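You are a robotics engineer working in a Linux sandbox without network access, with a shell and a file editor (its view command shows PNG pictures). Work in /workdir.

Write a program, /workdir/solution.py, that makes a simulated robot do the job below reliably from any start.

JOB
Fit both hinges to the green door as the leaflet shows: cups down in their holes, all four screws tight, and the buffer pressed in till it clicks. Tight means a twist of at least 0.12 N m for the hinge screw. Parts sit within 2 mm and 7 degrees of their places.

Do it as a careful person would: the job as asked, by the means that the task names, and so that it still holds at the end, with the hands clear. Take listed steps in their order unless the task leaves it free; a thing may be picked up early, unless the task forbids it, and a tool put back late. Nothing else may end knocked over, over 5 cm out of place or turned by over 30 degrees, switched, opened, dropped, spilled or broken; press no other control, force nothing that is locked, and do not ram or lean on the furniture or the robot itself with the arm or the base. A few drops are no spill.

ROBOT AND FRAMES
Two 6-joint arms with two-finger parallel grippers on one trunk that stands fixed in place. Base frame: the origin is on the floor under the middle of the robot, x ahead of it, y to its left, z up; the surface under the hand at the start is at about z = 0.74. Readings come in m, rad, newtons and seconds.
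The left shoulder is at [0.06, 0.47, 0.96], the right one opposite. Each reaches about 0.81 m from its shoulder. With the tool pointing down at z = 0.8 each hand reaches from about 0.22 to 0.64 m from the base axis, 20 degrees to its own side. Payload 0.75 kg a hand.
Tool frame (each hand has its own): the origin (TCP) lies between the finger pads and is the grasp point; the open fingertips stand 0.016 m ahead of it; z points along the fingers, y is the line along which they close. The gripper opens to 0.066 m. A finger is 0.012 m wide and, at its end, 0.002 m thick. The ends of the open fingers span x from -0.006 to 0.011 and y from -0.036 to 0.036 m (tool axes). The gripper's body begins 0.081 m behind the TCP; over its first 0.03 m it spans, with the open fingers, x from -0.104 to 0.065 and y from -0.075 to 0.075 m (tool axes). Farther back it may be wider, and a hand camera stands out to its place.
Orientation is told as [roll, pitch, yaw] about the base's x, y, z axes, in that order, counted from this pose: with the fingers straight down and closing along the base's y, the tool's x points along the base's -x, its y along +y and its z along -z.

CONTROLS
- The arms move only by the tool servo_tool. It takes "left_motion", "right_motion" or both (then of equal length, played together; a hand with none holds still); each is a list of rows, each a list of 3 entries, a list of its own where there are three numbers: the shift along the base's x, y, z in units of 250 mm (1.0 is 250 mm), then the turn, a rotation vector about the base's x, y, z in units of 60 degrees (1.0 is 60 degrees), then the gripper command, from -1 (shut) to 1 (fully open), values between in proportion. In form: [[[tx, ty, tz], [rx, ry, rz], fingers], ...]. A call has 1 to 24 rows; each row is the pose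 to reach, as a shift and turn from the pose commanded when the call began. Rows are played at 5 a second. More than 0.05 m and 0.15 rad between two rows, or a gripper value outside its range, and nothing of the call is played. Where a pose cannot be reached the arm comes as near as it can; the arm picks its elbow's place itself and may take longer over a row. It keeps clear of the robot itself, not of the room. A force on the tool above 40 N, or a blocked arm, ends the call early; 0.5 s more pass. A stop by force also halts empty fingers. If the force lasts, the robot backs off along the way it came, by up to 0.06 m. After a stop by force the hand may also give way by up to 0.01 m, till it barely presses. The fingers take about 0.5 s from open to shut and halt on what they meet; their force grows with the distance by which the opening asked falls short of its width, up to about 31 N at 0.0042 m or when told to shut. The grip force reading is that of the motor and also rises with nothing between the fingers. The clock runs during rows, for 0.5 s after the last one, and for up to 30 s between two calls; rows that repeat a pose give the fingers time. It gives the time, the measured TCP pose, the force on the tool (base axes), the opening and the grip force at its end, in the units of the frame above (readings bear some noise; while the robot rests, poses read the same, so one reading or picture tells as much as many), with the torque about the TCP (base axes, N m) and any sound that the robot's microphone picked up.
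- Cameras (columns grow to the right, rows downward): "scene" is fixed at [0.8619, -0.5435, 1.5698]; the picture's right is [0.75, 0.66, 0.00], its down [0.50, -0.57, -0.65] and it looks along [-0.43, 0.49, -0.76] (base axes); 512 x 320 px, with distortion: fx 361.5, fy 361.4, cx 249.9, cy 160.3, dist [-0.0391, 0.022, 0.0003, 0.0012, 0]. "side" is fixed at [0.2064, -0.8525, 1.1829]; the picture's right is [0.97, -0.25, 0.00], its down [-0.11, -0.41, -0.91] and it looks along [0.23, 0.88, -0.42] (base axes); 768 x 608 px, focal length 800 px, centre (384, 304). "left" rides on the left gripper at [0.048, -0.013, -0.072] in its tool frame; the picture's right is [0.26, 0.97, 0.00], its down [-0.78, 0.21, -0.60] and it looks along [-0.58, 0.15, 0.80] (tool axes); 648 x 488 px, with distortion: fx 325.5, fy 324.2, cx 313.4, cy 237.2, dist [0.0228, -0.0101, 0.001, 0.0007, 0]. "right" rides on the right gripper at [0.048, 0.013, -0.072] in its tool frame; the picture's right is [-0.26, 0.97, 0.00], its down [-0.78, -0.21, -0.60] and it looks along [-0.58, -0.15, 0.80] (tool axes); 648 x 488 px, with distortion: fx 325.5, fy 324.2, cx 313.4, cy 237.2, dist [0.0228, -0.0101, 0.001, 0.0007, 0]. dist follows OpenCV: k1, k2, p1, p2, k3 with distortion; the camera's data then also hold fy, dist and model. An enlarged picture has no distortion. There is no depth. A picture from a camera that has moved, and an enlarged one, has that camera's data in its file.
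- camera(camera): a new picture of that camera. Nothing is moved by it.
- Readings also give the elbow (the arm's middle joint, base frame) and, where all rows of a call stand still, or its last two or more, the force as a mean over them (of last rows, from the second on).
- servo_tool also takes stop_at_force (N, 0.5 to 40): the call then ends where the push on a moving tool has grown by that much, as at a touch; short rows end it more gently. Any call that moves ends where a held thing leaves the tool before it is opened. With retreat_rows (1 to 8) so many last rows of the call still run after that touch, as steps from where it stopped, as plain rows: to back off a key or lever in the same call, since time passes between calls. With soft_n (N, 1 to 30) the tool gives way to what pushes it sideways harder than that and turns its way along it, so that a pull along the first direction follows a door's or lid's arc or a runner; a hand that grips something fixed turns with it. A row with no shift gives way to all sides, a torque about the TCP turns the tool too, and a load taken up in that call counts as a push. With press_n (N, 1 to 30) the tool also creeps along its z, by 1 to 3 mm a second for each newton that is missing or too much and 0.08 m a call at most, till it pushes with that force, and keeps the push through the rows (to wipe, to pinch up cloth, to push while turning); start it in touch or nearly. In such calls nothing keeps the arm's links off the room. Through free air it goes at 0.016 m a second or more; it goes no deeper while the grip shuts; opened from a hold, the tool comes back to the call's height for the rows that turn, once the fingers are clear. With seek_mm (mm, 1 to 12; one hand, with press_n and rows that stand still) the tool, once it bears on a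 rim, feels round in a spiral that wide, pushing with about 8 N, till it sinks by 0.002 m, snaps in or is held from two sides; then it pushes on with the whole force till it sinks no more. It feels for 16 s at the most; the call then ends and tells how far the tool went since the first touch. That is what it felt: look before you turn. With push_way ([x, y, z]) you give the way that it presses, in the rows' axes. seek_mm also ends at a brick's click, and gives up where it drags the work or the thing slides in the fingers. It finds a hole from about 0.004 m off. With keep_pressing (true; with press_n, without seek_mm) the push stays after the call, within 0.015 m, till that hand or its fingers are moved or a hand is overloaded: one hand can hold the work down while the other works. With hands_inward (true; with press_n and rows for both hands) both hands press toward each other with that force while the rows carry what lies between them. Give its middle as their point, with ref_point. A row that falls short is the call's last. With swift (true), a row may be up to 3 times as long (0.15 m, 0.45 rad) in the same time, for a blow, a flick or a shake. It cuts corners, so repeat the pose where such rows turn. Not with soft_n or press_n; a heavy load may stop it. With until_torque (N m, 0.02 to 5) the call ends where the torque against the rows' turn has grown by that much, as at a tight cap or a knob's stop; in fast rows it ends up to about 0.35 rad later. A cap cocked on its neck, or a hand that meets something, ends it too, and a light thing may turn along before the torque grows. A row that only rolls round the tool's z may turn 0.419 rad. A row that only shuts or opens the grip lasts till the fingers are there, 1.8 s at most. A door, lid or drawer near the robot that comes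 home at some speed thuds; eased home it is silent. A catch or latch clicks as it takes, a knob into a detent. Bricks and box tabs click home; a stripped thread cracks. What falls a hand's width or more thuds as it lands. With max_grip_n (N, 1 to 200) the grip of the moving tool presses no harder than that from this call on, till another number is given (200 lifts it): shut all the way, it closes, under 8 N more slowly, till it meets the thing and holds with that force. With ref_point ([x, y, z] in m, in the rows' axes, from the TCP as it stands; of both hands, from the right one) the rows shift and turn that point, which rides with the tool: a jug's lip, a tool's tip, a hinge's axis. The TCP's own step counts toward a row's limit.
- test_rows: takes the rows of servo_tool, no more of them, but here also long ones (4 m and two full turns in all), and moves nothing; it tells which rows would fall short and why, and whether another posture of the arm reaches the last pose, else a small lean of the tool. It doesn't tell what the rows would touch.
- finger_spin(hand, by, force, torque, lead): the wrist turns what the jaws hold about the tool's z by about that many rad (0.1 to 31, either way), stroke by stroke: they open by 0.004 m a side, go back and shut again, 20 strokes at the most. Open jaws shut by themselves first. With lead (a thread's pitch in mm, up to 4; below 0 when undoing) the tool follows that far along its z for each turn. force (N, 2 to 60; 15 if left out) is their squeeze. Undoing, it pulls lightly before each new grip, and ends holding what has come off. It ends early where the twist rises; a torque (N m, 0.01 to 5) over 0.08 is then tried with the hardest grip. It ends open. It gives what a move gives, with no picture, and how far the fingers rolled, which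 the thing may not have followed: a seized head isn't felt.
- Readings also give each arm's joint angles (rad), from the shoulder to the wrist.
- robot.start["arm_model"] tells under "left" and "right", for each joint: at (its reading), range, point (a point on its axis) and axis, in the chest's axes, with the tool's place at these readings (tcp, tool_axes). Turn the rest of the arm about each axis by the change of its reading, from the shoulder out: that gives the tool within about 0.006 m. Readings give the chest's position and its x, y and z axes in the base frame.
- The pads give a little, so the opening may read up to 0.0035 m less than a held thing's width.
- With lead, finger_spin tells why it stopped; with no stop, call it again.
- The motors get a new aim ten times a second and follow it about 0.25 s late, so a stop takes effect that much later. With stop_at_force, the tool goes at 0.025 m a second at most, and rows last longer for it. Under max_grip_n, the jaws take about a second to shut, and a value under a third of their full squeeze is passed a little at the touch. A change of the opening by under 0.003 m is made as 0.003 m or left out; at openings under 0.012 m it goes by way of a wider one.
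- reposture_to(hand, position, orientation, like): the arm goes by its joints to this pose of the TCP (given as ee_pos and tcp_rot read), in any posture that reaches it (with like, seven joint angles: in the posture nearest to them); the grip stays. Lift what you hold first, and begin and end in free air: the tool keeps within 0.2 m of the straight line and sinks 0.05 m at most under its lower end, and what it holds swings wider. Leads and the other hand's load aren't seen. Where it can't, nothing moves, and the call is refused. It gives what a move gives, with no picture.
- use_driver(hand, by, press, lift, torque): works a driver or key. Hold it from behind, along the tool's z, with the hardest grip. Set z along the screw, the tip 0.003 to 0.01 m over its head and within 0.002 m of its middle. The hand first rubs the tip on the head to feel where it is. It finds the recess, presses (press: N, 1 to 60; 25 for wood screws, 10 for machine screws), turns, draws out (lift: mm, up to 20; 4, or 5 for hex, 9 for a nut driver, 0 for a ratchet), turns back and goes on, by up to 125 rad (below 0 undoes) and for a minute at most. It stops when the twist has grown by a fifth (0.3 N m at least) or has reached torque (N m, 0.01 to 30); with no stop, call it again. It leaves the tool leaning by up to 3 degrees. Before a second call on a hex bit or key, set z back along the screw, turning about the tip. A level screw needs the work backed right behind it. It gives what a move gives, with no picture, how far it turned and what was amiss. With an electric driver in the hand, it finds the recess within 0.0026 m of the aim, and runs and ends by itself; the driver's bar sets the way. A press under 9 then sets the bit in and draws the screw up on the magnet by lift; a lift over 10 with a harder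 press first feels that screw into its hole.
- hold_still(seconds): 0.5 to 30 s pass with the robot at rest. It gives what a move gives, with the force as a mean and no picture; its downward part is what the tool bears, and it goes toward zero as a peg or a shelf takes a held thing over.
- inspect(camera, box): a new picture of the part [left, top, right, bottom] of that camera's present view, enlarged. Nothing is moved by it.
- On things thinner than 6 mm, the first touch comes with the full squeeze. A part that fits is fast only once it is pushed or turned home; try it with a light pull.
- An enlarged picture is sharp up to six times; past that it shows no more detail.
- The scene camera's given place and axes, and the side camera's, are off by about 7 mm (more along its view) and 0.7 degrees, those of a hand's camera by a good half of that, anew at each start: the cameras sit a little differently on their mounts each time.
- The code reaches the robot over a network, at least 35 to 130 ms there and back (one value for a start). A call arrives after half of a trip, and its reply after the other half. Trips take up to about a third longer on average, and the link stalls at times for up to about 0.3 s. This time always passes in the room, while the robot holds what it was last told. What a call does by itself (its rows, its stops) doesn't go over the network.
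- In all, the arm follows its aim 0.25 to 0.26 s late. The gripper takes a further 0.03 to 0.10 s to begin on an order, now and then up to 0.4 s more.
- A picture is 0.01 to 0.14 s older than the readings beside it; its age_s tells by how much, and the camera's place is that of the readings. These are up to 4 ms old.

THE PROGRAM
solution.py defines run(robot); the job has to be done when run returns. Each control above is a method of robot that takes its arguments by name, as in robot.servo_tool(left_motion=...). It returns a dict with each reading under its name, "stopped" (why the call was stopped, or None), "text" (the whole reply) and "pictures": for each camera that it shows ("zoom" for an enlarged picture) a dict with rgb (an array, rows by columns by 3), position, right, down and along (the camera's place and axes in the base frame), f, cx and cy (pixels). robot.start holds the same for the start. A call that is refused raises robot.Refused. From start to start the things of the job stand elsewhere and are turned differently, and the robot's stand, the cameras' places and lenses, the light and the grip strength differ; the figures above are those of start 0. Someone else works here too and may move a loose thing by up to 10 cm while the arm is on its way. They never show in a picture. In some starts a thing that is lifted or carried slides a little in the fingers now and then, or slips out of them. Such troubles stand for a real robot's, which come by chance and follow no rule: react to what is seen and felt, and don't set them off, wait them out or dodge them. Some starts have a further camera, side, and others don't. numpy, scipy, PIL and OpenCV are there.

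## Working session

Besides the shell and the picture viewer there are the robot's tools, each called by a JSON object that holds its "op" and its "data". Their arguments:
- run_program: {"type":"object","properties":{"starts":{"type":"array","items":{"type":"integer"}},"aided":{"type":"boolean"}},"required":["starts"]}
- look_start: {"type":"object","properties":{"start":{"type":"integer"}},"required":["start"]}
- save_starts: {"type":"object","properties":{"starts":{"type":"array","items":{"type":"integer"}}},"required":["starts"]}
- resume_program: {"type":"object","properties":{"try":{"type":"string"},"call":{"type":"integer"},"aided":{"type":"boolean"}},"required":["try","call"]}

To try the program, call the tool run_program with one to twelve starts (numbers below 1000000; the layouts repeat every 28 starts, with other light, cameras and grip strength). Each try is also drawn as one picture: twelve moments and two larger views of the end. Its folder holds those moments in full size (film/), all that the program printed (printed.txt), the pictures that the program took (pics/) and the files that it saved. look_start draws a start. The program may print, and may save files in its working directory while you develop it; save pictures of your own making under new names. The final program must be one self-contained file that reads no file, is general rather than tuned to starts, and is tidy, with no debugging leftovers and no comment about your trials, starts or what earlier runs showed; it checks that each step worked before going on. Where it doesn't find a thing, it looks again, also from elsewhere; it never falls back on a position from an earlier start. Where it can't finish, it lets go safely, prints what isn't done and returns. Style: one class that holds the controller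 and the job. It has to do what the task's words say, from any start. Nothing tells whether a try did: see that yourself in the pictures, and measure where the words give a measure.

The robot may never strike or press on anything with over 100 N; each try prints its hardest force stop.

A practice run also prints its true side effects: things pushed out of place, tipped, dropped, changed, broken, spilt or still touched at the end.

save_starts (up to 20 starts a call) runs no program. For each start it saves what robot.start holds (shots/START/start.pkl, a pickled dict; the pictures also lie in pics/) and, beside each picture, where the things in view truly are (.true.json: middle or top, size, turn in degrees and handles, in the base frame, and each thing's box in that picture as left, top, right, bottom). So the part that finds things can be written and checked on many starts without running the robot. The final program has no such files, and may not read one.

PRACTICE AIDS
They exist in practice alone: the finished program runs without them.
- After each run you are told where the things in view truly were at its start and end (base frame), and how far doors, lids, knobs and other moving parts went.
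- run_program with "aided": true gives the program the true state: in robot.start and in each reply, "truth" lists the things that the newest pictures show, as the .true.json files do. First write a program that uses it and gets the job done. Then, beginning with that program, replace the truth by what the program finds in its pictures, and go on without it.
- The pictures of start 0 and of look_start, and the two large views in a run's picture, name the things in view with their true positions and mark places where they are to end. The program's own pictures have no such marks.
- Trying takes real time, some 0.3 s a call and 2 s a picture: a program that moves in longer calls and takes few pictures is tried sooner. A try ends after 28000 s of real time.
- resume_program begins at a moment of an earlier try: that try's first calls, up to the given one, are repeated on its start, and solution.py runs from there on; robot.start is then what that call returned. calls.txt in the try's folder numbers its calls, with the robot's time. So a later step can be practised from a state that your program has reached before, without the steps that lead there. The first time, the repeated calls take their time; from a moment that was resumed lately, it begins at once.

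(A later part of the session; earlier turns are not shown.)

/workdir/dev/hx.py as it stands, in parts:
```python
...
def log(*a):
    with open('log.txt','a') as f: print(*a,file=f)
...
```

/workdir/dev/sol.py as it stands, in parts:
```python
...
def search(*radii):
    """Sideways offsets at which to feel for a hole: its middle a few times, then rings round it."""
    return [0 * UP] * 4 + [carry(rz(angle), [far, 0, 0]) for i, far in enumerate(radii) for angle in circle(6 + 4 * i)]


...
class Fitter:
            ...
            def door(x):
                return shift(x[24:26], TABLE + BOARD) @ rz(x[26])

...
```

```bash
cd /workdir; cat > dev/t27.py <<'EOF'
import re,glob,sys
import numpy as np
rows=[]
for f in sorted(sum([glob.glob(f'runs/{r}*/log.txt') for r in sys.argv[1:]],[])):
    L=open(f,errors='ignore').read().split('\n')
    idx=[i for i,l in enumerate(L) if ' STEP ' in l]+[len(L)]
    for a,b in zip(idx,idx[1:]):
        if 'set screw' not in L[a]: continue
        seg=L[a:b]
        tips=[i for i,l in enumerate(seg) if ' tip [' in l]
        if not tips: continue
        holds=[(i,re.findall(r'\[([^\]]*)\]',l)) for i,l in enumerate(seg) if ' hold True' in l]
        first=[h for i,h in holds if i<tips[0]]
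        if not first: continue
        h0=first[-2] if len(first)>1 else first[-1]
        g=[l for l in seg[:tips[0]] if ' grip screw' in l]
        fail=[l for l in seg if 'FAIL' in l]
        st=[l for l in seg if ' stands ' in l]
        out=(fail[0].split('FAIL ')[1][:28] if fail else 'stands '+st[-1].split('stands ')[1][:5] if st else '?')
        t=np.array(h0[1].split(),float); r=np.array(h0[0].split(),float)
        tl=np.array(holds[-1][1][1].split(),float); rl=np.array(holds[-1][1][0].split(),float)
        rows.append((t[2],t[0],r[1],tl[2]-t[2],rl[1]-r[1],len(tips),out,f.split('/')[1].replace('_start','/'),seg[0].split()[0],re.sub(r'\s+',' ',g[-1]).split('screw')[1][:34] if g else ''))
rows.sort()
for r in rows: print('z %5.1f x %5.1f ry %5.1f | dz %5.1f dry %5.1f n %2d %-28s %s %s %s'%r)
EOF
python dev/t27.py 064 065
```

```text
z  -0.6 x   1.3 ry  -4.4 | dz   0.1 dry  -2.8 n  4 stands True                  064/215 330  left fine z [ 0.53 -0.21 -0.82] x
z  -0.5 x   0.1 ry  -2.6 | dz   0.0 dry   0.2 n  3 stands True                  064/215 217  left fine z [ 0.6 0. -0.8] x [-0.
z  -0.4 x  -0.7 ry  -2.8 | dz  -0.2 dry -12.4 n  5 stands True                  064/215 275  right fine z [ 0.53 0. -0.85] x [
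z  -0.4 x   0.0 ry  -1.2 | dz   0.0 dry   0.8 n  3 stands True                  064/204 272  left fine z [ 0.6 0. -0.8] x [-0.
z  -0.3 x  -1.8 ry  -2.9 | dz  -0.3 dry  -1.5 n  3 stands True                  065/229 288  left fine z [ 0.53 0. -0.85] x [-
z  -0.3 x  -0.6 ry  -4.8 | dz   0.2 dry -12.8 n  4 stands True                  065/227 259  right fine z [ 0.53 0. -0.85] x [
z  -0.2 x  -1.0 ry  -0.2 | dz   1.3 dry   0.2 n  3 stands True                  064/204 361  left fine z [ 0.53 0. -0.85] x [-
z  -0.2 x  -0.3 ry  -3.4 | dz   0.0 dry  -2.5 n  3 stands True                  064/204 329  right fine z [ 0.53 0. -0.85] x [
z  -0.1 x   0.2 ry  -2.0 | dz   0.4 dry -11.8 n  3 stands True                  065/236 228  right fine z [ 0.6 0. -0.8] x [-0
z  -0.0 x  -1.9 ry  -2.4 | dz   0.0 dry  -2.8 n  3 stands True                  065/236 175  left fine z [ 0.53 0. -0.85] x [-
z   0.1 x  -0.9 ry   0.2 | dz  -0.1 dry   0.6 n  3 stands True                  065/231 319  left fine z [ 0.53 0. -0.85] x [-
z   0.2 x  -1.9 ry  -3.9 | dz  -0.5 dry   2.6 n  3 stands True                  064/206 372  left fine z [ 0.53 0. -0.85] x [-
z   0.2 x  -0.3 ry  -3.5 | dz  -0.5 dry -10.8 n  3 stands True                  065/233 541  left fine z [ 0.53 0. -0.85] x [-
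z   0.4 x  -2.0 ry  -0.4 | dz   1.0 dry -12.3 n  5 stands True                  065/225 312  right fine z [ 0.53 0. -0.85] x [
z   0.4 x  -0.7 ry  -2.8 | dz   0.9 dry  -2.5 n  3 stands True                  065/233 476  left fine z [ 0.53 0. -0.85] x [-
z   0.5 x  -0.5 ry  -4.2 | dz   3.2 dry -13.5 n  4 the screw does not find its  065/233 162  left fine z [ 0.53 0. -0.85] x [-
z   0.6 x  -1.3 ry  -2.8 | dz   0.5 dry -11.8 n  3 stands True                  064/206 445  left fine z [ 0.6 0. -0.8] x [-0.
z   0.6 x  -1.2 ry  -2.9 | dz   1.7 dry -10.7 n  7 stands True                  064/206 301  left fine z [ 0.67 0. -0.74] x [-
z   0.6 x  -0.0 ry  -3.7 | dz  -0.1 dry  -0.4 n  3 stands True                  064/200 311  left fine z [ 0.67 0. -0.74] x [-
z   0.6 x   0.6 ry  -1.3 | dz   0.1 dry  -0.9 n  3 stands True                  064/221 321  right fine z [ 0.6 0. -0.8] x [-0
z   0.7 x  -1.1 ry  -1.1 | dz   0.3 dry  -1.2 n  3 stands True                  064/204 410  right fine z [ 0.53 0. -0.85] x [
z   0.7 x  -0.0 ry  -2.5 | dz   0.4 dry  -1.7 n  3 stands True                  065/227 190  left fine z [ 0.53 0. -0.85] x [-
z   0.7 x   0.1 ry  -3.6 | dz  -0.4 dry   0.0 n  3 stands True                  064/221 370  right fine z [ 0.53 0. -0.85] x [
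z   0.8 x  -1.3 ry  -1.0 | dz  -0.1 dry   1.5 n  3 stands True                  064/215 368  right fine z [ 0.6 0. -0.8] x [-0
z   0.8 x  -0.1 ry  -1.9 | dz  -0.2 dry   0.0 n  3 stands True                  065/227 377  left fine z [ 0.53 0. -0.85] x [-
z   0.8 x   0.3 ry  -2.5 | dz   0.5 dry -10.2 n  3 stands True                  065/225 149  right fine z [ 0.6 0. -0.8] x [-0
z   0.8 x   0.8 ry  -3.8 | dz   0.2 dry  -9.9 n  3 stands True                  064/221 458  right fine z [ 0.53 0. -0.85] x [
z   0.9 x  -0.9 ry  -3.0 | dz  -0.1 dry  -1.1 n  2 the screw does not find its  065/229 339  right fine z [ 0.53 0. -0.85] x [
z   0.9 x  -0.2 ry  -3.7 | dz   1.1 dry  -0.2 n  9 stands True                  064/174 374  right fine z [ 0.53 0. -0.85] x [
z   1.0 x  -3.0 ry   0.4 | dz  -1.1 dry -11.2 n  4 the screw does not find its  065/229 166  left fine z [ 0.6 0. -0.8] x [-0.
z   1.0 x  -1.5 ry  -2.7 | dz   1.5 dry  -1.4 n  3 stands True                  064/221 421  left fine z [ 0.53 0. -0.85] x [-
z   1.0 x  -1.2 ry  -0.7 | dz  -0.4 dry  -0.9 n  3 stands True                  065/236 333  right fine z [ 0.6 0. -0.8] x [-0
z   1.0 x   0.3 ry  -2.6 | dz  -0.2 dry -12.9 n  3 servo_tool was refused: row  065/225 243  right fine z [ 0.67 -0.18 -0.72] 
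z   1.2 x  -0.1 ry  -1.1 | dz  -0.6 dry  -9.9 n  5 stands True                  065/227 320  left fine z [ 0.53 0. -0.85] x [-
z   1.3 x  -3.0 ry  -2.3 | dz  -0.1 dry  -1.2 n  3 stands True                  065/236 279  left fine z [ 0.53 0. -0.85] x [-
z   1.3 x  -1.6 ry  -0.1 | dz  -0.1 dry   1.0 n  3 stands True                  065/229 382  right fine z [ 0.53 0. -0.85] x [
z   1.3 x  -1.2 ry  -2.3 | dz  -0.2 dry  -1.7 n  4 stands True                  064/200 255  right fine z [ 0.53 0. -0.85] x [
z   1.4 x  -0.9 ry  -3.9 | dz  -0.3 dry -10.6 n  3 stands True                  065/225 269  left fine z [ 0.53 0. -0.85] x [-
z   1.4 x  -0.8 ry  -0.6 | dz   0.0 dry -61.4 n  2 the screw does not find its  065/231 169  left fine z [ 0.67 0. -0.74] x [-
z   1.4 x   0.0 ry  -0.7 | dz   0.1 dry  -0.5 n  2 the screw does not find its  065/233 409  right fine z [ 0.67 0.18 -0.72] x
z   1.5 x  -1.6 ry  -0.0 | dz  -0.1 dry  -0.8 n  4 stands True                  065/231 238  left fine z [ 0.53 0. -0.85] x [-
z   1.5 x   0.5 ry  -2.8 | dz   0.0 dry  -0.8 n  2 the screw left the fingers | 064/200 366  right fine z [ 0.67 0. -0.74] x [
z   1.6 x  -1.0 ry   0.1 | dz   1.5 dry  -0.2 n  3 stands True                  065/231 370  right fine z [ 0.67 0. -0.74] x [
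z   1.6 x  -0.9 ry   2.2 | dz   5.1 dry  11.3 n  9 stands True                  065/225 201  right fine z [ 0.73 -0.16 -0.66] 
z   1.6 x   0.1 ry  -2.3 | dz  -0.1 dry  -2.1 n  3 stands True                  065/233 505  right fine z [ 0.53 0. -0.85] x [
z   1.7 x  -3.0 ry   0.0 | dz   0.0 dry   0.0 n  3 stands True                  065/229 229  left fine z [ 0.53 0. -0.85] x [-
z   1.7 x  -1.3 ry  -2.3 | dz   1.4 dry  -2.3 n  3 stands True                  065/231 287  right fine z [ 0.53 0.21 -0.82] x
z   1.8 x  -0.6 ry  -2.5 | dz  -0.4 dry  -1.0 n  3 stands True                  064/206 340  right fine z [ 0.53 0. -0.85] x [
z   1.9 x  -1.6 ry   2.1 | dz  -0.1 dry   1.0 n  3 stands True                  065/229 256  right fine z [ 0.53 -0.21 -0.82] 
z   2.2 x  -0.9 ry  -2.8 | dz   0.5 dry  -9.0 n  5 the screw does not find its  064/206 170  left fine z [ 0.67 0. -0.74] x [-
z   2.3 x  -0.9 ry   1.4 | dz   0.0 dry   1.1 n  3 stands True                  064/174 261  right fine z [ 0.73 0. -0.68] x [
z   2.3 x   0.1 ry   1.7 | dz   2.6 dry  -1.4 n 10 stands False                 065/233 261  left fine z [ 0.79 0. -0.62] x [-
z   2.4 x  -1.5 ry  -0.1 | dz  -0.2 dry   0.3 n  4 stands True                  064/200 195  left fine z [ 0.67 0. -0.74] x [-
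z   2.5 x  -1.8 ry   0.2 | dz  -0.3 dry   0.0 n  4 stands True                  064/174 203  left fine z [ 0.6 0. -0.8] x [-0.
z   3.8 x  -2.1 ry  -1.4 | dz   0.3 dry  -9.9 n  4 stands True                  064/174 312  left fine z [ 0.6 0. -0.8] x [-0.
```

```bash
cd /workdir; cat src/f_handle.py
```

```text
    # ---- choosing grips

    def grip_costs(self, thing, poses, lift, boxes, least=0.003, part=slice(None)):
        """Postures and costs, by arm, pose and grip, for taking or leaving a thing at some poses."""
        kind = thing.kind
        tools = runs(kind, poses[:, None] @ np.array([grip.tool for grip in kind.grips]), lift)
        joints, cost = np.zeros((2, *tools.shape[:3], 6)), np.zeros((2, *tools.shape[:2]))
        for opening in {grip.opening for grip in kind.grips}:
            group = np.array([grip.opening == opening for grip in kind.grips])
            for a, arm in enumerate(self.arms):
                joints[a][:, group], cost[a][:, group] = self.postures(
                    arm, tools[:, group], hand_balls(opening)[part], boxes, (least, 0.014))
        return joints, cost

    def free_places(self, thing, attitude=None):
        """Poses in which a thing can be laid on the door, at rest or else in some attitude, and the risk of each."""
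        kind = thing.kind
        ways = [(kind.rests[k], risk) for k, risk in kind.places.items()] if attitude is None else [(attitude, 0)]
        if kind.round and attitude is None and thing.pose[2, 2] < -0.9:      # held by the stem, it cannot be laid quite flat
            ways += [(ry(100 * DEG), 0.5), (ry(np.pi), 1)]
        places, risk = map(np.array, zip(*((self.door.pose @ resting(kind, rz(angle) @ way, x, y, 0), risk)
                                           for x, y in SPOTS for angle in circle(16) for way, risk in ways)))
        hulls = spread(places, kind.hull)
        free = np.all([box_distance(hulls, *box).min(1) > 0.03 for box in self.obstacles(thing, self.door)], 0)
        return places[free], risk[free]

    def prospects(self, thing, targets, lift):
        """Places on the door to lay a thing down, and the cost still to come from each place and each grip."""
        kind, boxes = thing.kind, self.obstacles(thing)
        own = np.array([grip.cost for grip in kind.grips])
        direct = self.grip_costs(thing, np.array(targets), lift, boxes)[1].min(1)
        direct[:, [not grip.fine for grip in kind.grips]] = np.inf
        places, risk = self.free_places(thing)
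        tall = [(pose, half) for pose, half in boxes if pose[2, 3] > TABLE + BOARD + 0.02]
        cost = self.grip_costs(thing, places, kind.lift, tall, part=slice(-11, None, 2))[1]
        balls = hand_balls(kind.grips[0].opening)
        for k, grip in enumerate(kind.grips):
            heights = (places @ grip.tool)[:, 2] @ np.c_[balls[:, :3], np.ones(len(balls))].T - balls[:, 3]
            cost[:, :, k] += shortfall(heights.min(1) + 0.004 - TABLE - BOARD, 0.014, 0.003)
        from_grip = direct
        for _ in range(3):
            from_place = (cost + own + from_grip[:, None]).min((0, 2)) + risk + REGRIP
            from_grip = np.minimum(direct, (cost + from_place[:, None]).min(1))
        return places, from_place, from_grip + own

    def choose_grip(self, thing, from_grip):
        """The arm, the grip, the tool's pose and the drawn-back posture with which to take a thing.

        Grips like those that have been tried cost more.  Where there is no other way, the fingers may graze something.
        """
        poses, extra = stances(thing)
        tools = poses[:, None] @ np.array([grip.tool for grip in thing.kind.grips])
        extra = extra[:, None] + sum(1.5 * np.exp(-((tools - tool)[..., :3, :] ** 2 @ [2.5, 2.5, 2.5, 400]).sum(2)) for tool in thing.tried)
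        for least in (0.003, 0.0, -0.003)[:1 + thing.misses]:
            joints, cost = self.grip_costs(thing, poses, self.lift(thing), self.obstacles(thing), least)
            cost = cost + from_grip[:, None] + extra
            a, p, g = np.unravel_index(cost.argmin(), cost.shape)
            if np.isfinite(cost[a, p, g]):
                return self.arms[a], thing.kind.grips[g], tools[p, g], joints[a, p, g, 1]
        thing.lost, thing.stranded, thing.misses = True, thing.misses > 1, thing.misses + 1
        raise RuntimeError(f"no grip brings the {thing.kind.name} to its place")

    def choose_pose(self, arm, poses, lift, extra=0.0):
        """Cost, pose and lifted posture of the best of some poses for the held thing."""
        tools = runs(arm.held.kind, np.array(poses) @ inv(arm.grip.hold), lift)
        joints, cost = self.postures(arm, tools, hand_balls(arm.grip.opening), self.obstacles())
        best = np.argmin(cost + extra)
        return (cost + extra)[best], poses[best], joints[best, 2]

    def lift(self, thing):
        """How far a thing has to rise to come free."""
        return DRAW if thing.kind is DRIVER and thing.pose[2, 2] > 0.9 else thing.kind.lift

    # ---- taking and leaving things

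    def in_block(self, thing):
        return thing is self.driver and thing.pose[2, 2] > 0.9 and norm((thing.pose - self.block.pose)[:2, 3]) < 0.03

    def holder(self, thing):
        return next((arm for arm in self.arms if arm.held is thing), None)

    def take(self, thing, from_grip):
        """Grip a thing and lift it; nothing is taken if the last look shows it elsewhere."""
        kind = thing.kind
        arm, grip, planned, joints = self.choose_grip(thing, from_grip)
        self.travel(arm, joints, grip.opening)
        if not self.look_at(arm, thing):
            thing.misses += 1
            return
        goal = min(stances(thing)[0] @ grip.tool, key=lambda tool: norm(offset(tool, planned)[3:]))
        if norm(offset(goal, planned, grip.point) * np.repeat([1, 0.05], 3)) > 0.012:
            return
        way = goal[:3, 2] if kind.size > 0.05 else -UP
        short = shift(-way * (0.012 if kind.size < 0.05 else 0.02)) @ goal
        self.line(arm, short)
        thing.tried.append(goal)
        if self.settle(arm, short, grip.point, way, 2) and self.arrive(arm, goal, grip.point, way, 0.002 * (kind.size < 0.05)):
            self.fingers(arm, 0)
        thinnest = 0.002 if kind is SCREW and not grip.fine else 0.65 * grip.span - 0.0015
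        missed = arm.opening or not thinnest < self.width(arm) < 1.35 * grip.span + 0.0015
        askew = kind is DRIVER and self.width(arm) > grip.span + 0.0003 * (1 + thing.misses)
        if missed or askew:
            thing.misses += 1
            self.fingers(arm, grip.opening)
            self.line(arm, shift(0, 0, 0.01) @ goal @ shift(0, 0, -kind.back))
            if not missed:                                # a handle caught by its corners has turned part of the way
                thing.tried.pop()
                self.look_at(arm, thing)
            return
        slip = untwist(shift(-grip.point) @ inv(self.tool(arm)) @ goal @ shift(grip.point)) * [0, 1, 0, 1, 0, 1]
        arm.grip = Record(**vars(grip), width=self.width(arm), first_score=0,
                          hold=shift(grip.point) @ twist(slip) @ shift(-grip.point) @ inv(grip.tool))
        arm.held, thing.seat, thing.fast, thing.pushed, thing.stranded = thing, None, False, False, False
        if self.in_block(thing):
            self.draw_out(arm)
        else:
            self.rise(arm, self.lift(thing))
        self.check_hold(arm)

    def draw_out(self, arm):
        """Draw the held driver out of its block in short steps, lest a lagging joint cock it in the hole."""
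        start, mouth, height, stuck = self.tool(arm), shift(carry(self.block.pose, MOUTH)), 0, 0
        with suppress(RuntimeError):
            for _ in range(20):
                lean = turn(2 * DEG * bool(stuck) * carry(rz(2.2 * stuck), [1, 0, 0]))
                self.shove(arm, mouth @ lean @ inv(mouth) @ shift(0, 0, height + 0.012) @ start)
                gain = self.tool(arm)[2, 3] - start[2, 3] - height
                height, stuck = height + gain, stuck + (gain < 0.004)
                if height > MOUTH[2]:
                    return self.rise(arm, DRAW - height)
        if arm.held:
            self.let_go(arm)
        self.driver.lost = True
        raise RuntimeError("the driver sticks in its block")

    def check_hold(self, arm, picture=None):
        """See how the held thing sits in the fingers; returns whether that could be seen.

        In a picture of its own, a thing that fits much worse than at first is sought where it may have slid.
        """
        kind, grip, search_wide = shaded(arm.held.kind), arm.grip, picture is None
        picture = picture or self.picture(arm, carry(self.tool(arm) @ grip.hold, kind.middle), 1.3 * kind.size + 0.015)
        if kind.round:
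            picture = Record(**{**vars(picture), "blinds": [], "cache": {}})
        pose, about = picture.tool @ grip.hold, picture.tool @ shift(grip.point)
        doubt = [0.1, 0.1, 0.1, 0.002, 0.0007, 0.001] if kind.round else [0.02, 0.05, 0.02, 0.002, 0.0005, 0.002]
        if kind.round and not search_wide:                # at its hole it is only pushed along its axis, or pivots
            about, doubt = pose @ shift(carry(inv(grip.hold), grip.point)), [0.1, 0.1, 0.1, 0.0002, 0.0005, 0.002]
        windows = np.array([4, 3, 2, 1.3, 0.8, 0.6]) * kind.reach
        fit = track(picture, kind, pose, doubt, windows, about)
        if fit.score < max(0.7 * grip.first_score, 0.5):
            guesses = [about @ shift(carry(ry(angle), [0.003 * kind.reach, 0, 0])) @ inv(about) @ pose for angle in circle(6)]
            guesses += [about @ ry(pivot * DEG) @ inv(about) @ pose for pivot in both_ways(12, 24, 36) if kind.round]
            fit = max([fit] + [track(picture, kind, guess, doubt, windows, about) for guess in guesses], key=lambda fit: fit.score)
        if search_wide and fit.score < 0.7 * grip.first_score:
            down = about[:3, 1] * about[2, 1] - UP
            guesses = [shift(down * far) @ about @ ry(pivot * DEG) @ inv(about) @ pose
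                       for far in np.linspace(-0.1, 0.45, 15) * kind.size for pivot in both_ways(0, 15, 30)[1:]]
            slid = max((track(picture, kind, guess, doubt, windows, about) for guess in guesses
                        if min(box_distance(about[:3, 3], guess @ at, half) for at, half in kind.boxes) < 0.005),
                       key=lambda fit: fit.score, default=fit)
            if slid.score > max(0.8 * grip.first_score, fit.score + 0.15):
                fit = slid
        arm.held.score = fit.score
        grip.first_score = grip.first_score or max(fit.score, 0.35)
        if fit.score > max(0.55 * grip.first_score, 0.3):
            grip.hold = inv(picture.tool) @ fit.pose
            slid = carry(grip.hold @ grip.tool, grip.point) - grip.point
            if kind is SCREW and slid @ [0.88, 0, 0.47] < -0.0023:     # its head is near the pads' edge
                grip.fine = False
            return True
        grip.fine = grip.fine and not search_wide
        return False

    def let_go(self, arm):
        """Ease the arm, open the fingers and draw the hand back."""
        thing = arm.held
        self.push(arm, self.tool(arm), arm.grip.point, 0, rows=1)
        tool = self.tool(arm)
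        thing.pose, arm.held = tool @ arm.grip.hold, None
        self.fingers(arm, arm.grip.opening)
        self.line(arm, shift(0, 0, 0.004) @ tool @ shift(0, 0, -thing.kind.back))

    def look_at(self, arm, thing):
        """See where a thing is that should be before the open hand; returns whether it was there."""
        middle = carry(thing.pose, thing.kind.middle)
        picture = self.picture(arm, middle, 1.3 * thing.kind.size + 0.02)
        if self.refine(picture, thing):
            return True
        thing.seat = None
        self.rise(arm, 0.03)
        self.find_again(thing)
        return False

    def set_down(self, arm, places, extra=0.0):
        """Lay the held thing down at the best of some places, let it go and see how it has come to rest.

        A small thing that has twisted in the fingers is let go as it hangs, and left to tip over.
        """
        thing = arm.held
        for _ in range(3):
            choices = [(shift(0, 0, drop) @ places, extra) for drop in (0, 0.006, 0.014)]
            if thing.kind.round:
                poses, risk = self.free_places(thing, DOWN @ ry(-35 * DEG) @ arm.grip.hold)
                choices[2:2] = [(shift(0, 0, drop) @ poses, risk) for drop in (0, 0.006)]
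            for poses, risk in choices:
                cost, pose, joints = self.choose_pose(arm, poses, thing.kind.lift, risk)
                if np.isfinite(cost):
                    break
            else:
                raise RuntimeError(f"there is no room to lay the {thing.kind.name} down")
            if self.carry_to(arm, joints):
                break
        goal, point = pose @ inv(arm.grip.hold), carry(arm.grip.hold, thing.kind.middle)
        self.line(arm, shift(0, 0, 0.008) @ goal)
        self.settle(arm, shift(0, 0, 0.008) @ goal, point, tries=1)
        self.dab(arm, goal, point, deep=0.003)
        self.let_go(arm)
        self.look_at(arm, thing)

    def set_aside(self, arm):
        """Lay the held thing down on the door wherever that is easy; failing that, the driver goes into its block."""
        try:
            self.set_down(arm, *self.free_places(arm.held))
        except RuntimeError:
            if arm.held is not self.driver:
                raise
            self.stow_driver()

    def carry_to(self, arm, joints):
        """Carry the held thing to a posture; returns whether it still sits in the fingers much as it did."""
        before = arm.grip.hold
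        self.travel(arm, joints)
        self.check_hold(arm)
        change = offset(before, arm.grip.hold)
        return norm(change[:3]) < 0.006 and norm(change[3:]) < 8 * DEG

    def bring(self, thing, targets, lift):
        """Carry a thing to just over one of some poses, laying it down and taking it anew as needed."""
        for _ in range(12):
            arm = self.holder(thing)
            if not arm:
                self.prepare(thing)
                self.take(thing, self.prospects(thing, targets(), lift)[2])
                continue
            cost, pose, joints = self.choose_pose(arm, targets(), lift, 0 if arm.grip.fine else np.inf)
            if cost > REGRIP:
                places, from_place, _ = self.prospects(thing, targets(), lift)
                detour = self.choose_pose(arm, places, thing.kind.lift, from_place)[0]
                if detour <= cost:
                    self.set_down(arm, places, from_place if np.isfinite(detour) else 0)
                    continue
            if self.carry_to(arm, joints):
                thing.tried = []
                return arm, pose
        raise RuntimeError(f"the {thing.kind.name} does not come into a grip that serves")

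    def prepare(self, thing):
        """Empty the hands, and find a thing that has gone astray."""
        for arm in self.arms:
            if arm.held:
                self.set_aside(arm)
        if thing.lost:
            self.find_again(thing)

    def sight_door(self, arm, place, radius):
        """With a thing in hand, look at a place on the door, stepping aside if the hand hides it."""
        here = self.tool(arm)
        steps = np.array([[0, 0, 0]] + [carry(rz(angle), [far, 0, up]) for far in (0.03, 0.06, 0.09, 0.12)
                                        for up in (0, 0.02) for angle in circle(12)])
        tools = np.array([[shift(step) @ here, here] for step in steps])
        joints, cost = self.postures(arm, tools, self.balls(arm), self.obstacles())
        screens = finger_solids(np.eye(4), arm.grip.width) + solids(arm.held.kind, arm.grip.hold)
        camera, ring = arm.mount @ arm.camera, place + lathe((radius / MM, 0), sides=8)
        for i, tool in enumerate(tools[:, 0]):
            points = carry(inv(tool), ring)
            x, y, z = carry(inv(camera), points).T
            cost[i] += 10 * norm(steps[i]) + 4 * np.mean(hidden(points, camera[:3, 3], screens) | (abs(x) > 0.85 * z) | (abs(y) > 0.65 * z))
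        if cost.argmin():
            self.travel(arm, joints[cost.argmin(), 0])
        picture = self.picture(arm, place, 0.05 + 3 * radius)
        if not (self.fit_door(picture, place) or self.fit_door(picture, place, 2.5)):
            self.door.lost = True
            for thing in self.things:                     # or else a loose hinge there has been knocked out
                if thing.kind is HINGE and thing.seat is not None and norm(thing.pose[:3, 3] - place) < 0.04:
                    thing.lost = not any(screw and screw.fast for screw in self.screws_in(thing.seat))
            raise RuntimeError("the door is not where it was")
```

```bash
cd /workdir; cat src/d_motion.py
```

```text
# ----------------------------------------------------------------------------------- the job

class Fitter:
    """Drives the two arms and does the job.  A step that fails raises RuntimeError."""

    def __init__(self, robot):
        self.robot, self.readings = robot, dict(robot.start)
        self.rng = np.random.default_rng(0)
        self.table = self.door = self.driver = self.block = self.unseen = None
        self.things, self.drawn = [], np.zeros(3)
        self.surveyed, self.heard, self.failures = False, set(), Counter()
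        self.arms = [Record(name=name, side=side, bias=np.zeros(6), mount=np.eye(4), trim=np.zeros(6), sense=0, zero=np.zeros(6),
                            opening=OPEN, held=None, grip=None, stroke=None, parked=False, jolted=False, views=[], tint=None,
                            lens=robot.start["pictures"][name]) for name, side in SIDES.items()]
        for arm in self.arms:                             # a camera may sit farther along its view than usual
            usual, given = self.read_pose(arm) @ CAMERA[arm.name], camera_pose(arm.lens)
            arm.camera = CAMERA[arm.name] @ shift(0, 0, (given - usual)[2, 3] / min(given[2, 2], -0.5))
            arm.command = forward(arm.side, self.motor_aim(arm, self.joints(arm)))

    # ---- readings

    def call(self, control, **arguments):
        try:
            reply = getattr(self.robot, control)(**arguments)
        except self.robot.Refused as refusal:
            raise RuntimeError(f"{control} was refused: {refusal}") from refusal
        self.readings.update(reply)
        self.heard |= {sound for sound in ("click", "snap") if sound in reply["text"].partition("heard:")[2]}
        return reply

    def read_pose(self, arm):
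        """The tool's pose by the motors; the small constant error of this reading is learnt from the camera's finer one."""
        attitude = Rotation.from_euler("xyz", self.readings[arm.name + "_tcp_rot"]).as_rotvec()
        return shift(self.readings[arm.name + "_ee_pos"] + arm.zero[:3]) @ turn(arm.zero[3:]) @ turn(attitude) @ DOWN

    def joints(self, arm):
        """True joint angles; the pose reading refines the coarser angle readings."""
        joints = np.delete(self.readings[arm.name + "_joint angles"], 2)
        weights = np.repeat([1e4, 2e3], 3)
        jac = jacobian(arm.side, joints) * weights[:, None]
        error = offset(forward(arm.side, joints), self.read_pose(arm)) * weights
        return joints + np.linalg.solve(jac.T @ jac + np.eye(6) / 0.002 ** 2, jac.T @ error) + arm.bias

    def tool(self, arm):
        return forward(arm.side, self.joints(arm))

    def width(self, arm):
        return self.readings[arm.name + "_width"]

    # ---- moving

    def weight(self, arm, joints):
        return gravity(arm.side, joints, arm.held.kind.mass if arm.held else 0)

    def friction(self, arm, joints):
        """By how much each joint stays behind its aim."""
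        return MM * (np.array([5, 2, 2.5, 3, 3, 4]) + [0, 1.6, 1.6, 0, 0, 0] * abs(self.weight(arm, joints)))

    def motor_aim(self, arm, joints):
        """What to ask of the soft joints so that they come to rest at these true angles."""
        return joints - arm.bias - GIVE * self.weight(arm, joints) + arm.trim

    def last_aim(self, arm):
        return nearest(arm.side, arm.command, self.joints(arm) - arm.bias)

    def play(self, arm, aims):
        """Send motor aims, one a row, with rows put in where a step would be too long; returns whether all ran."""
        last, poses = self.last_aim(arm), []
        for aim in aims:
            step = offset(forward(arm.side, last), forward(arm.side, aim))
            count = int(max(norm(step[:3]) / 0.04, norm(step[3:]) / 0.12)) + 1
            poses.extend(forward(arm.side, np.linspace(last, aim, count + 1)[1:]))
            last = aim
        return all(self.servo(arm, poses[first:first + 24]) for first in range(0, len(poses), 24))

    def servo(self, arm, poses):
        """Command some poses and watch over the load; returns whether the arm could take them all."""
        steps = [offset(arm.command, pose) for pose in poses]
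        rows = [[(s[:3] / 0.25).tolist(), (s[3:] / (60 * DEG)).tolist(), 2 * arm.opening / OPEN - 1] for s in steps]
        reply = self.call("servo_tool", **{arm.name + "_motion": rows})
        stopped, short = reply["stopped"], "out of reach" in reply["text"]
        arm.command, arm.jolted = poses[-1], arm.jolted or short or bool(stopped)
        if stopped:
            arm.command = self.read_pose(arm)
        elif short:
            arm.command = forward(arm.side, self.motor_aim(arm, self.joints(arm)))
        if arm.held and (self.width(arm) < 0.4 * arm.grip.width or "left the tool" in (stopped or "")):
            thing, arm.held = arm.held, None
            pose = self.tool(arm) @ arm.grip.hold
            thing.pose, thing.lost = shift(0, 0, -self.gap(thing.kind, pose)) @ pose, True
            raise RuntimeError(f"the {thing.kind.name} left the fingers")
        if stopped:
            raise RuntimeError(f"the {arm.name} arm was stopped: {stopped}")
        return not short

    def fingers(self, arm, opening, rows=4):
        if opening != arm.opening:
            arm.opening = opening
            self.servo(arm, [arm.command] * rows)

    def follow(self, arm, path):
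        arm.parked = False
        return self.play(arm, [self.motor_aim(arm, joints) for joints in [*path, path[-1]]])

    def line(self, arm, goal, step=0.015):
        """Move the tool in a straight line."""
        path, start = [self.joints(arm)], self.tool(arm)
        way = offset(start, goal)
        count = int(max(norm(way[:3]) / step, norm(way[3:]) / 0.06)) + 1
        for part in np.arange(1, count + 1) / count:
            pose = shift(start[:3, 3] + way[:3] * part) @ turn(way[3:] * part) @ shift(-start[:3, 3]) @ start
            path.append(nearest(arm.side, pose, path[-1]))
        if abs(np.diff(path, axis=0)).max() > 0.5 or path[-1][2] < ELBOW_SET + 0.1 or not self.follow(arm, path[1:]):
            raise RuntimeError(f"a straight move is out of the {arm.name} arm's reach")

    def obstacles(self, *but):
        things = [thing for thing in [self.door, self.unseen, *self.things] if thing
                  and not any(thing is other for other in (*but, *(arm.held for arm in self.arms)))]
        return [(thing.pose @ pose, half) for thing in things for pose, half in thing.kind.boxes]

    def balls(self, arm):
        if not arm.held:
            return hand_balls(arm.opening)
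        load = carry(arm.grip.hold, arm.held.kind.hull)
        return np.vstack([hand_balls(arm.grip.width), np.c_[load, np.zeros(len(load))]])

    def travel(self, arm, goal, opening=OPEN):
        """Go to a posture by a free path, with the other arm out of the way; empty fingers end so far open."""
        for other in self.arms:
            if other is not arm and goal is not PARKED:
                self.park(other)
        if not arm.held and opening < arm.opening:
            self.fingers(arm, opening)
        balls, boxes, arm.trim, arm.sense = self.balls(arm), self.obstacles(), np.zeros(6), 0

        def room(joints):
            return clearance(arm.side, joints, balls, boxes)

        for _ in range(4):
            corners = route(self.joints(arm), goal, room, self.rng)
            if corners is None:
                raise RuntimeError(f"the {arm.name} arm finds no free way")
            self.follow(arm, paced(arm.side, corners, balls, room))
            arrived = abs(self.joints(arm) - goal).max() < 0.15
            if arm.jolted:
                self.take_aim(arm, goal if arrived else self.joints(arm))
            if arrived:
                return self.fingers(arm, arm.opening if arm.held else opening)
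        raise RuntimeError(f"the {arm.name} arm does not reach its posture")

    def take_aim(self, arm, joints):
        """Command the posture that the arm has outright, so that its commanded pose is known again."""
        aim = self.motor_aim(arm, joints)
        pose = forward(arm.side, aim)
        with suppress(RuntimeError):
            reply = self.call("reposture_to", hand=arm.name, position=pose[:3, 3].tolist(), like=np.insert(aim, 2, 0).tolist(),
                              orientation=Rotation.from_matrix((pose @ DOWN)[:3, :3]).as_euler("xyz").tolist())
            arm.jolted = bool(reply["stopped"])
            arm.command = self.read_pose(arm) if arm.jolted else pose

    def park(self, arm):
        if not arm.parked:
            self.travel(arm, PARKED)
            arm.parked = True

    def dab(self, arm, goal, point, way=-UP, deep=0.0, gain=0.6):
        """Draw straight back a little and come at a pose afresh, then aim deeper if told to.

        Every joint arrives from the same side each time, so that its friction repeats, and
        the arm's trim learns from the miss.  Returns by how much the tool's point missed.
        """
        joints = nearest(arm.side, goal, self.joints(arm))
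        weights = np.repeat([1, 0.05], 3)
        jac = jacobian(arm.side, joints, point) * weights[:, None]
        cure = np.linalg.solve(jac.T @ jac + 0.012 ** 2 * np.eye(6), jac.T) * weights
        ahead = cure[:, :3] @ way
        arm.sense = np.where(ahead + 0.2 * arm.sense > -0.15, 1, -1)
        lag = arm.sense * self.friction(arm, joints)
        aim = self.motor_aim(arm, joints) + lag
        clear = self.last_aim(arm) - 0.008 * ahead - 2 * lag * (abs(ahead) > 0.15)
        back = aim - 0.005 * ahead - 2 * lag - 0.003 * arm.sense
        depths = np.r_[-0.004, -0.002, np.linspace(0, deep, 1 + int(np.ceil(deep / 0.003)))]
        self.play(arm, [clear, clear, back, back] + [aim + ahead * depth for depth in depths])
        arm.stroke = aim + ahead * deep, ahead
        error = offset(self.tool(arm), goal, point)
        miss = -error[:3]
        if deep:
            error[:3] -= way * (error[:3] @ way)
        arm.trim = arm.trim + gain * cure @ error
        return miss

    def press_on(self, arm, depth):
        """Go on from the end of the last dab, every joint in the sense that it had."""
        aim, ahead = arm.stroke
        self.play(arm, [aim + ahead * depth * part for part in (0.5, 1, 1)])

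    def settle(self, arm, goal, point, way=-UP, tries=3):
        """Learn the arm's trim for a pose in free air; returns whether the arm gets there."""
        for gain in (1, 0.7, 0.5, 0.4)[:tries]:
            miss = norm(self.dab(arm, goal, point, way, gain=gain))
            if miss < 0.8 * MM:
                break
        return miss < 5 * MM

    def arrive(self, arm, goal, point, way, deep):
        """Dab at a pose until the point lands close to it; returns False if something is in the way."""
        blocked = 0
        for tried in range(6):
            miss = self.dab(arm, goal, point, way, deep)
            blocked = (blocked + 1) * (miss @ way < -4.5 * MM)
            if blocked > 1 or not blocked and norm(miss - (deep > 0) * way * (miss @ way)) < (1.2 + tried / 4) * MM:
                break
        return not blocked

    def push(self, arm, goal, point, force, rows=3):
        """Hold a pose while the joints' give presses the point down with about this force."""
        joints = nearest(arm.side, goal, self.joints(arm))
        aim = self.motor_aim(arm, joints) - GIVE * jacobian(arm.side, joints, point)[2] * force
        last = self.last_aim(arm)
        self.play(arm, [*np.linspace(last, aim, int(abs(aim - last).max() / 0.015) + 2)[1:]] + [aim] * rows)

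    def bear_down(self, arm, goal, point, force, rows=3):
        """Push straight down in line with a pose, from the height that the point has; returns how far it sank."""
        before = carry(self.tool(arm), point)[2]
        self.push(arm, shift(0, 0, before - carry(goal, point)[2]) @ goal, point, force, rows)
        return before - carry(self.tool(arm), point)[2]

    def shove(self, arm, goal):
        """Move the tool to a pose that is a few mm away, without drawing back first."""
        joints = self.joints(arm)
        step = nearest(arm.side, goal, joints) - joints
        aim = self.motor_aim(arm, joints + step)
        self.play(arm, [aim] + [aim + np.clip(step / 0.002, -1, 1) * self.friction(arm, joints)] * 3)

    def plough(self, arm, goal, point, way, force):
        """Move the tool's point along a way, pressing down and aiming ever farther ahead while it is held back."""
        along, lead = way / norm(way), 0 * UP
        self.push(arm, goal, point, force, rows=1)
        for _ in range(int(norm(way) / 0.008) + 12):
            rest = way - offset(goal, self.tool(arm), point)[:3]
            if rest @ along < 0.002:
                break
            lead = lead + along * min(rest @ along, 0.008) + np.clip((rest - along * (rest @ along)) / 2, -0.003, 0.003)
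            lead[2] = max(lead[2], -0.008)
            self.push(arm, shift(lead) @ goal, point, force, rows=1)
        self.push(arm, shift(-0.004 * along) @ self.tool(arm), point, 0)

    def rise(self, arm, height):
        self.line(arm, shift(0, 0, height) @ self.tool(arm))

    def postures(self, arm, tools, balls, boxes, room=(0.003, 0.014)):
        """Best posture and its cost for each run of tool poses (last axis but two) in a stack."""
        joints, cost = inverse(arm.side, tools)
        cost = cost.mean(-1) / 2 + cost[..., 0] / 2
        cost[abs(joints - joints[..., :1, :]).max((-1, -2)) > 0.7] = np.inf
        usable = np.isfinite(cost)
        if usable.any():
            space = np.hstack([clearance(arm.side, part, balls, boxes).min(-1)
                               for part in np.array_split(joints[usable], usable.sum() // 500 + 1)])
            cost[usable] += shortfall(space, room[1], room[0])
        cost += 0.06 * abs(joints[..., 0, :] - self.joints(arm)).sum(-1) + 0.08 * abs(joints[..., 0, 3])
        return np.where((cost[0] <= cost[1])[..., None, None], *joints), cost.min(0)
```

```bash
cd /workdir; cat > dev/t28.py <<'EOF'
import re,glob,sys
import numpy as np
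for f in sorted(glob.glob('runs/0[3-9]*/log.txt')):
    L=open(f,errors='ignore').read().split('\n')
    seen=[]; door=None; started=False
    for i,l in enumerate(L):
        if 'STEP' in l and ('screw' in l or 'buffer' in l): started=True
        m=re.search(r'door True [\d.]+ \[ *([-\d.]+) +([-\d.]+) *\]',l)
        if m: door=np.array(m.groups(),float)
        m=re.search(r'examine (screw|buffer) \[ *([-\d.]+) +([-\d.]+) +([-\d.]+) *\] True',l)
        if m and started and door is not None:
            p=np.array(m.groups()[1:],float)
            if p[0]>door[0]+125 and abs(p[1]-door[1])<260 and p[2]<752 and not any(np.linalg.norm(p-q)<15 for q in seen):
                seen.append(p)
                prev=[re.sub(r'\s+',' ',x)[:46] for x in L[max(0,i-14):i] if 'FAIL' in x or 'shut' in x or 'stands' in x][-2:]
                d=np.hypot(p[0]-60,470-abs(p[1]))
                print(f.split('/')[1].replace('_start','/'),l.split()[0],m.group(1),p[:2],'rel',(p[:2]-door).round(),'reach %.0f'%d,prev)
EOF
python dev/t28.py; ls runs | wc -l; cat dev/t5.py
```

```text
049/36 645 screw [780. -45.] rel [247. -19.] reach 836 ['623 shut w 3.2', '634 shut w 0.0']
050/28 365 screw [695. -65.] rel [155. -85.] reach 753 ['358 stands False 0.00 [0. 0.] [-0. -0. 0.] ([0', '360 stands False 0.04 [-0.7 0.7] [0.1 0.1 0.1]']
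050/33 305 screw [ 665. -140.] rel [ 163. -145.] reach 689 ['299 stands False 0.00 [0. 0.] [0. 0. 0.] ([0.6', '301 stands False 0.00 [0. 0.] [0. 0. 0.] ([0.6']
050/34 244 screw [655. -20.] rel [150.  34.] reach 746 ['237 stands False 0.00 [0. 0.] [0. 0. 0.] None ', '239 stands False 0.00 [-0. -0.1] [-0. 0. -0.] ']
051/41 297 screw [640.  75.] rel [132.  75.] reach 702 ['290 stands False 0.00 [0. 0.] [ 0. -0. -0.] ([', '293 stands False 0.00 [-0. -0.] [-0. 0. -0.] (']
051/41 329 screw [660.  65.] rel [152.  65.] reach 724 ['307 shut w 3.3', '319 shut w 3.3']
053/44 352 buffer [699. 292.] rel [197. 240.] reach 663 ['345 stands True 0.68 [ 1.3 -0.2] [-0.2 -0.2 -0', '345 FAIL no grip brings the buffer to its plac']
053/44 354 buffer [713. 288.] rel [211. 236.] reach 678 ['345 stands True 0.68 [ 1.3 -0.2] [-0.2 -0.2 -0', '345 FAIL no grip brings the buffer to its plac']
053/44 406 buffer [675. 295.] rel [173. 243.] reach 639 ['383 FAIL a place cannot be seen from anywhere ']
056/81 504 screw [ 655. -105.] rel [143. -54.] reach 698 ['498 stands False 0.00 [ 0. -0.] [-0. -0. -0.] ', '500 stands False 0.03 [-0. -0.1] [-0. 0. -0.] ']
058/109 392 screw [ 661. -178.] rel [ 151. -128.] reach 668 ['366 shut w 17.1']
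058/73 538 screw [606. -32.] rel [ 136. -120.] reach 700 ['533 stands False 0.04 [-3.1 1.3] [0.1 0.3 0.3]', '535 stands False 0.09 [ 0.2 -1. ] [-0.1 -0. -0']
058/73 541 screw [622. -37.] rel [ 152. -125.] reach 709 ['535 stands False 0.09 [ 0.2 -1. ] [-0.1 -0. -0', '538 FAIL no grip brings the screw to its place']
058/73 652 screw [565. -40.] rel [ 151. -126.] reach 663 ['646 stands False 0.00 [0. 0.] [ 0. -0. 0.] ([0', '648 stands False 0.00 [-0. -0.] [-0. 0. -0.] (']
058/94 321 screw [611. 173.] rel [146.  73.] reach 626 ['316 stands False 0.02 [-0.1 -0.1] [-0.1 0.1 0.', '318 stands False 0.03 [ 0. -0.] [-0. 0. -0.] (']
058/97 333 screw [ 656. -126.] rel [ 148. -123.] reach 688 []
059/109 501 screw [ 725. -185.] rel [ 216. -132.] reach 723 ['494 stands False 0.11 [-0.1 0.1] [0. 0. 0.] ([', '496 stands False 0.11 [ 1.2 -0.8] [-0.1 -0.1 -']
059/74 252 screw [647.  70.] rel [140.  69.] reach 710 ['247 stands False 0.00 [0. 0.] [0. 0. 0.] ([0.6', '249 stands False 0.00 [0. 0.] [0. 0. 0.] ([0.6']
059/75 360 screw [ 698. -126.] rel [ 150. -130.] reach 725 ['336 shut w 17.1']
059/75 474 screw [665. 150.] rel [160. 143.] reach 684 ['462 shut w 9.5', "466 FAIL the screw left the fingers | ('stoppe"]
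059/97 458 screw [ 675. -155.] rel [ 160. -148.] reach 691 ['451 stands False 0.01 [0.2 0.1] [ 0. -0. 0.] (', '453 stands False 0.04 [-2. 0.5] [0.1 0.2 0.1] ']
060/122 543 screw [615. 175.] rel [152.  78.] reach 629 []
060/122 983 screw [600. -25.] rel [ 137. -122.] reach 700 []
062/174 709 screw [ 661. -308.] rel [ 155. -258.] reach 622 ['705 stands True 0.80 [ 2. -1.7] [ 0. -0.5 -0.4']
064/174 317 screw [ 661. -309.] rel [ 158. -253.] reach 622 ['312 stands True 0.72 [-0.2 1. ] [-0.1 0.2 -0.5']
064/200 411 screw [725. -45.] rel [223. -49.] reach 789 ['397 stands False 0.00 [-0. -0.] [-0. 0. -0.] (', '406 stands False 0.01 [-0. -0.2] [-0.1 0. -0. ']
064/221 317 screw [ 615. -250.] rel [ 145. -166.] reach 597 ['306 shut w 9.5', "309 FAIL the screw left the fingers | ('stoppe"]
065/233 346 screw [655.  35.] rel [148.  33.] reach 737 ['319 stands False 0.00 [0. 0.] [0. 0. 0.] ([0.6', '334 shut w 0.0']
156
"recoverability map of a loose screw round the hinges"
import sys; sys.path.insert(0,'/workdir/dev')
from hx import *
F=revive(sys.argv[1] if len(sys.argv)>1 else '053_start46')
print(mm(F.door.pose[:3,3]),mm(overreach(F.door.pose)))
s=[t for t in F.things if t.kind is SCREW and t.seat is None]
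t=min(s,key=lambda t:abs(t.pose[0,3]-.57)+abs(t.pose[1,3]-.157))
F.things=[o for o in F.things if o is t or o.kind is not SCREW or o.seat is not None]
tg=rolled(F.door.pose@PILOTS[3])
t.pose=shift(.3,0,.76)@ry(np.pi)
pl,fp,fg=F.prospects(t,tg,SCREW.lift)
print('finite grips',np.isfinite(fg).sum(1),len(SCREW.grips),'upside',fg[:,-10:])
xs=np.arange(.05,.2001,.01)
for name,atts in (('lying',[rz(a)@SCREW.rests[0] for a in circle(4)+.3]),('head',[SCREW.rests[1]])):
  print(name,'x=',(xs*1e3).round())
  for y in np.arange(.04,.2001,.015):
    row=''
    for x in xs:
        p=carry(F.door.pose,[x,y,0]); ok=n=0
        for A in atts:
            t.pose=resting(SCREW,A,*p[:2],F.level(p[:2]))
            if min(box_distance(carry(t.pose,SCREW.hull),*b).min() for b in F.obstacles(t))<-.0015: continue
            n+=1; poses,extra=stances(t)
            c=F.grip_costs(t,poses[::2],SCREW.lift,F.obstacles(t),-.003)[1]+fg[:,None]
            ok+=np.isfinite(c).any()
        row+=' %d/%d'%(ok,n) if n else '  . '
    print('%4d'%(y*1e3),row)
```

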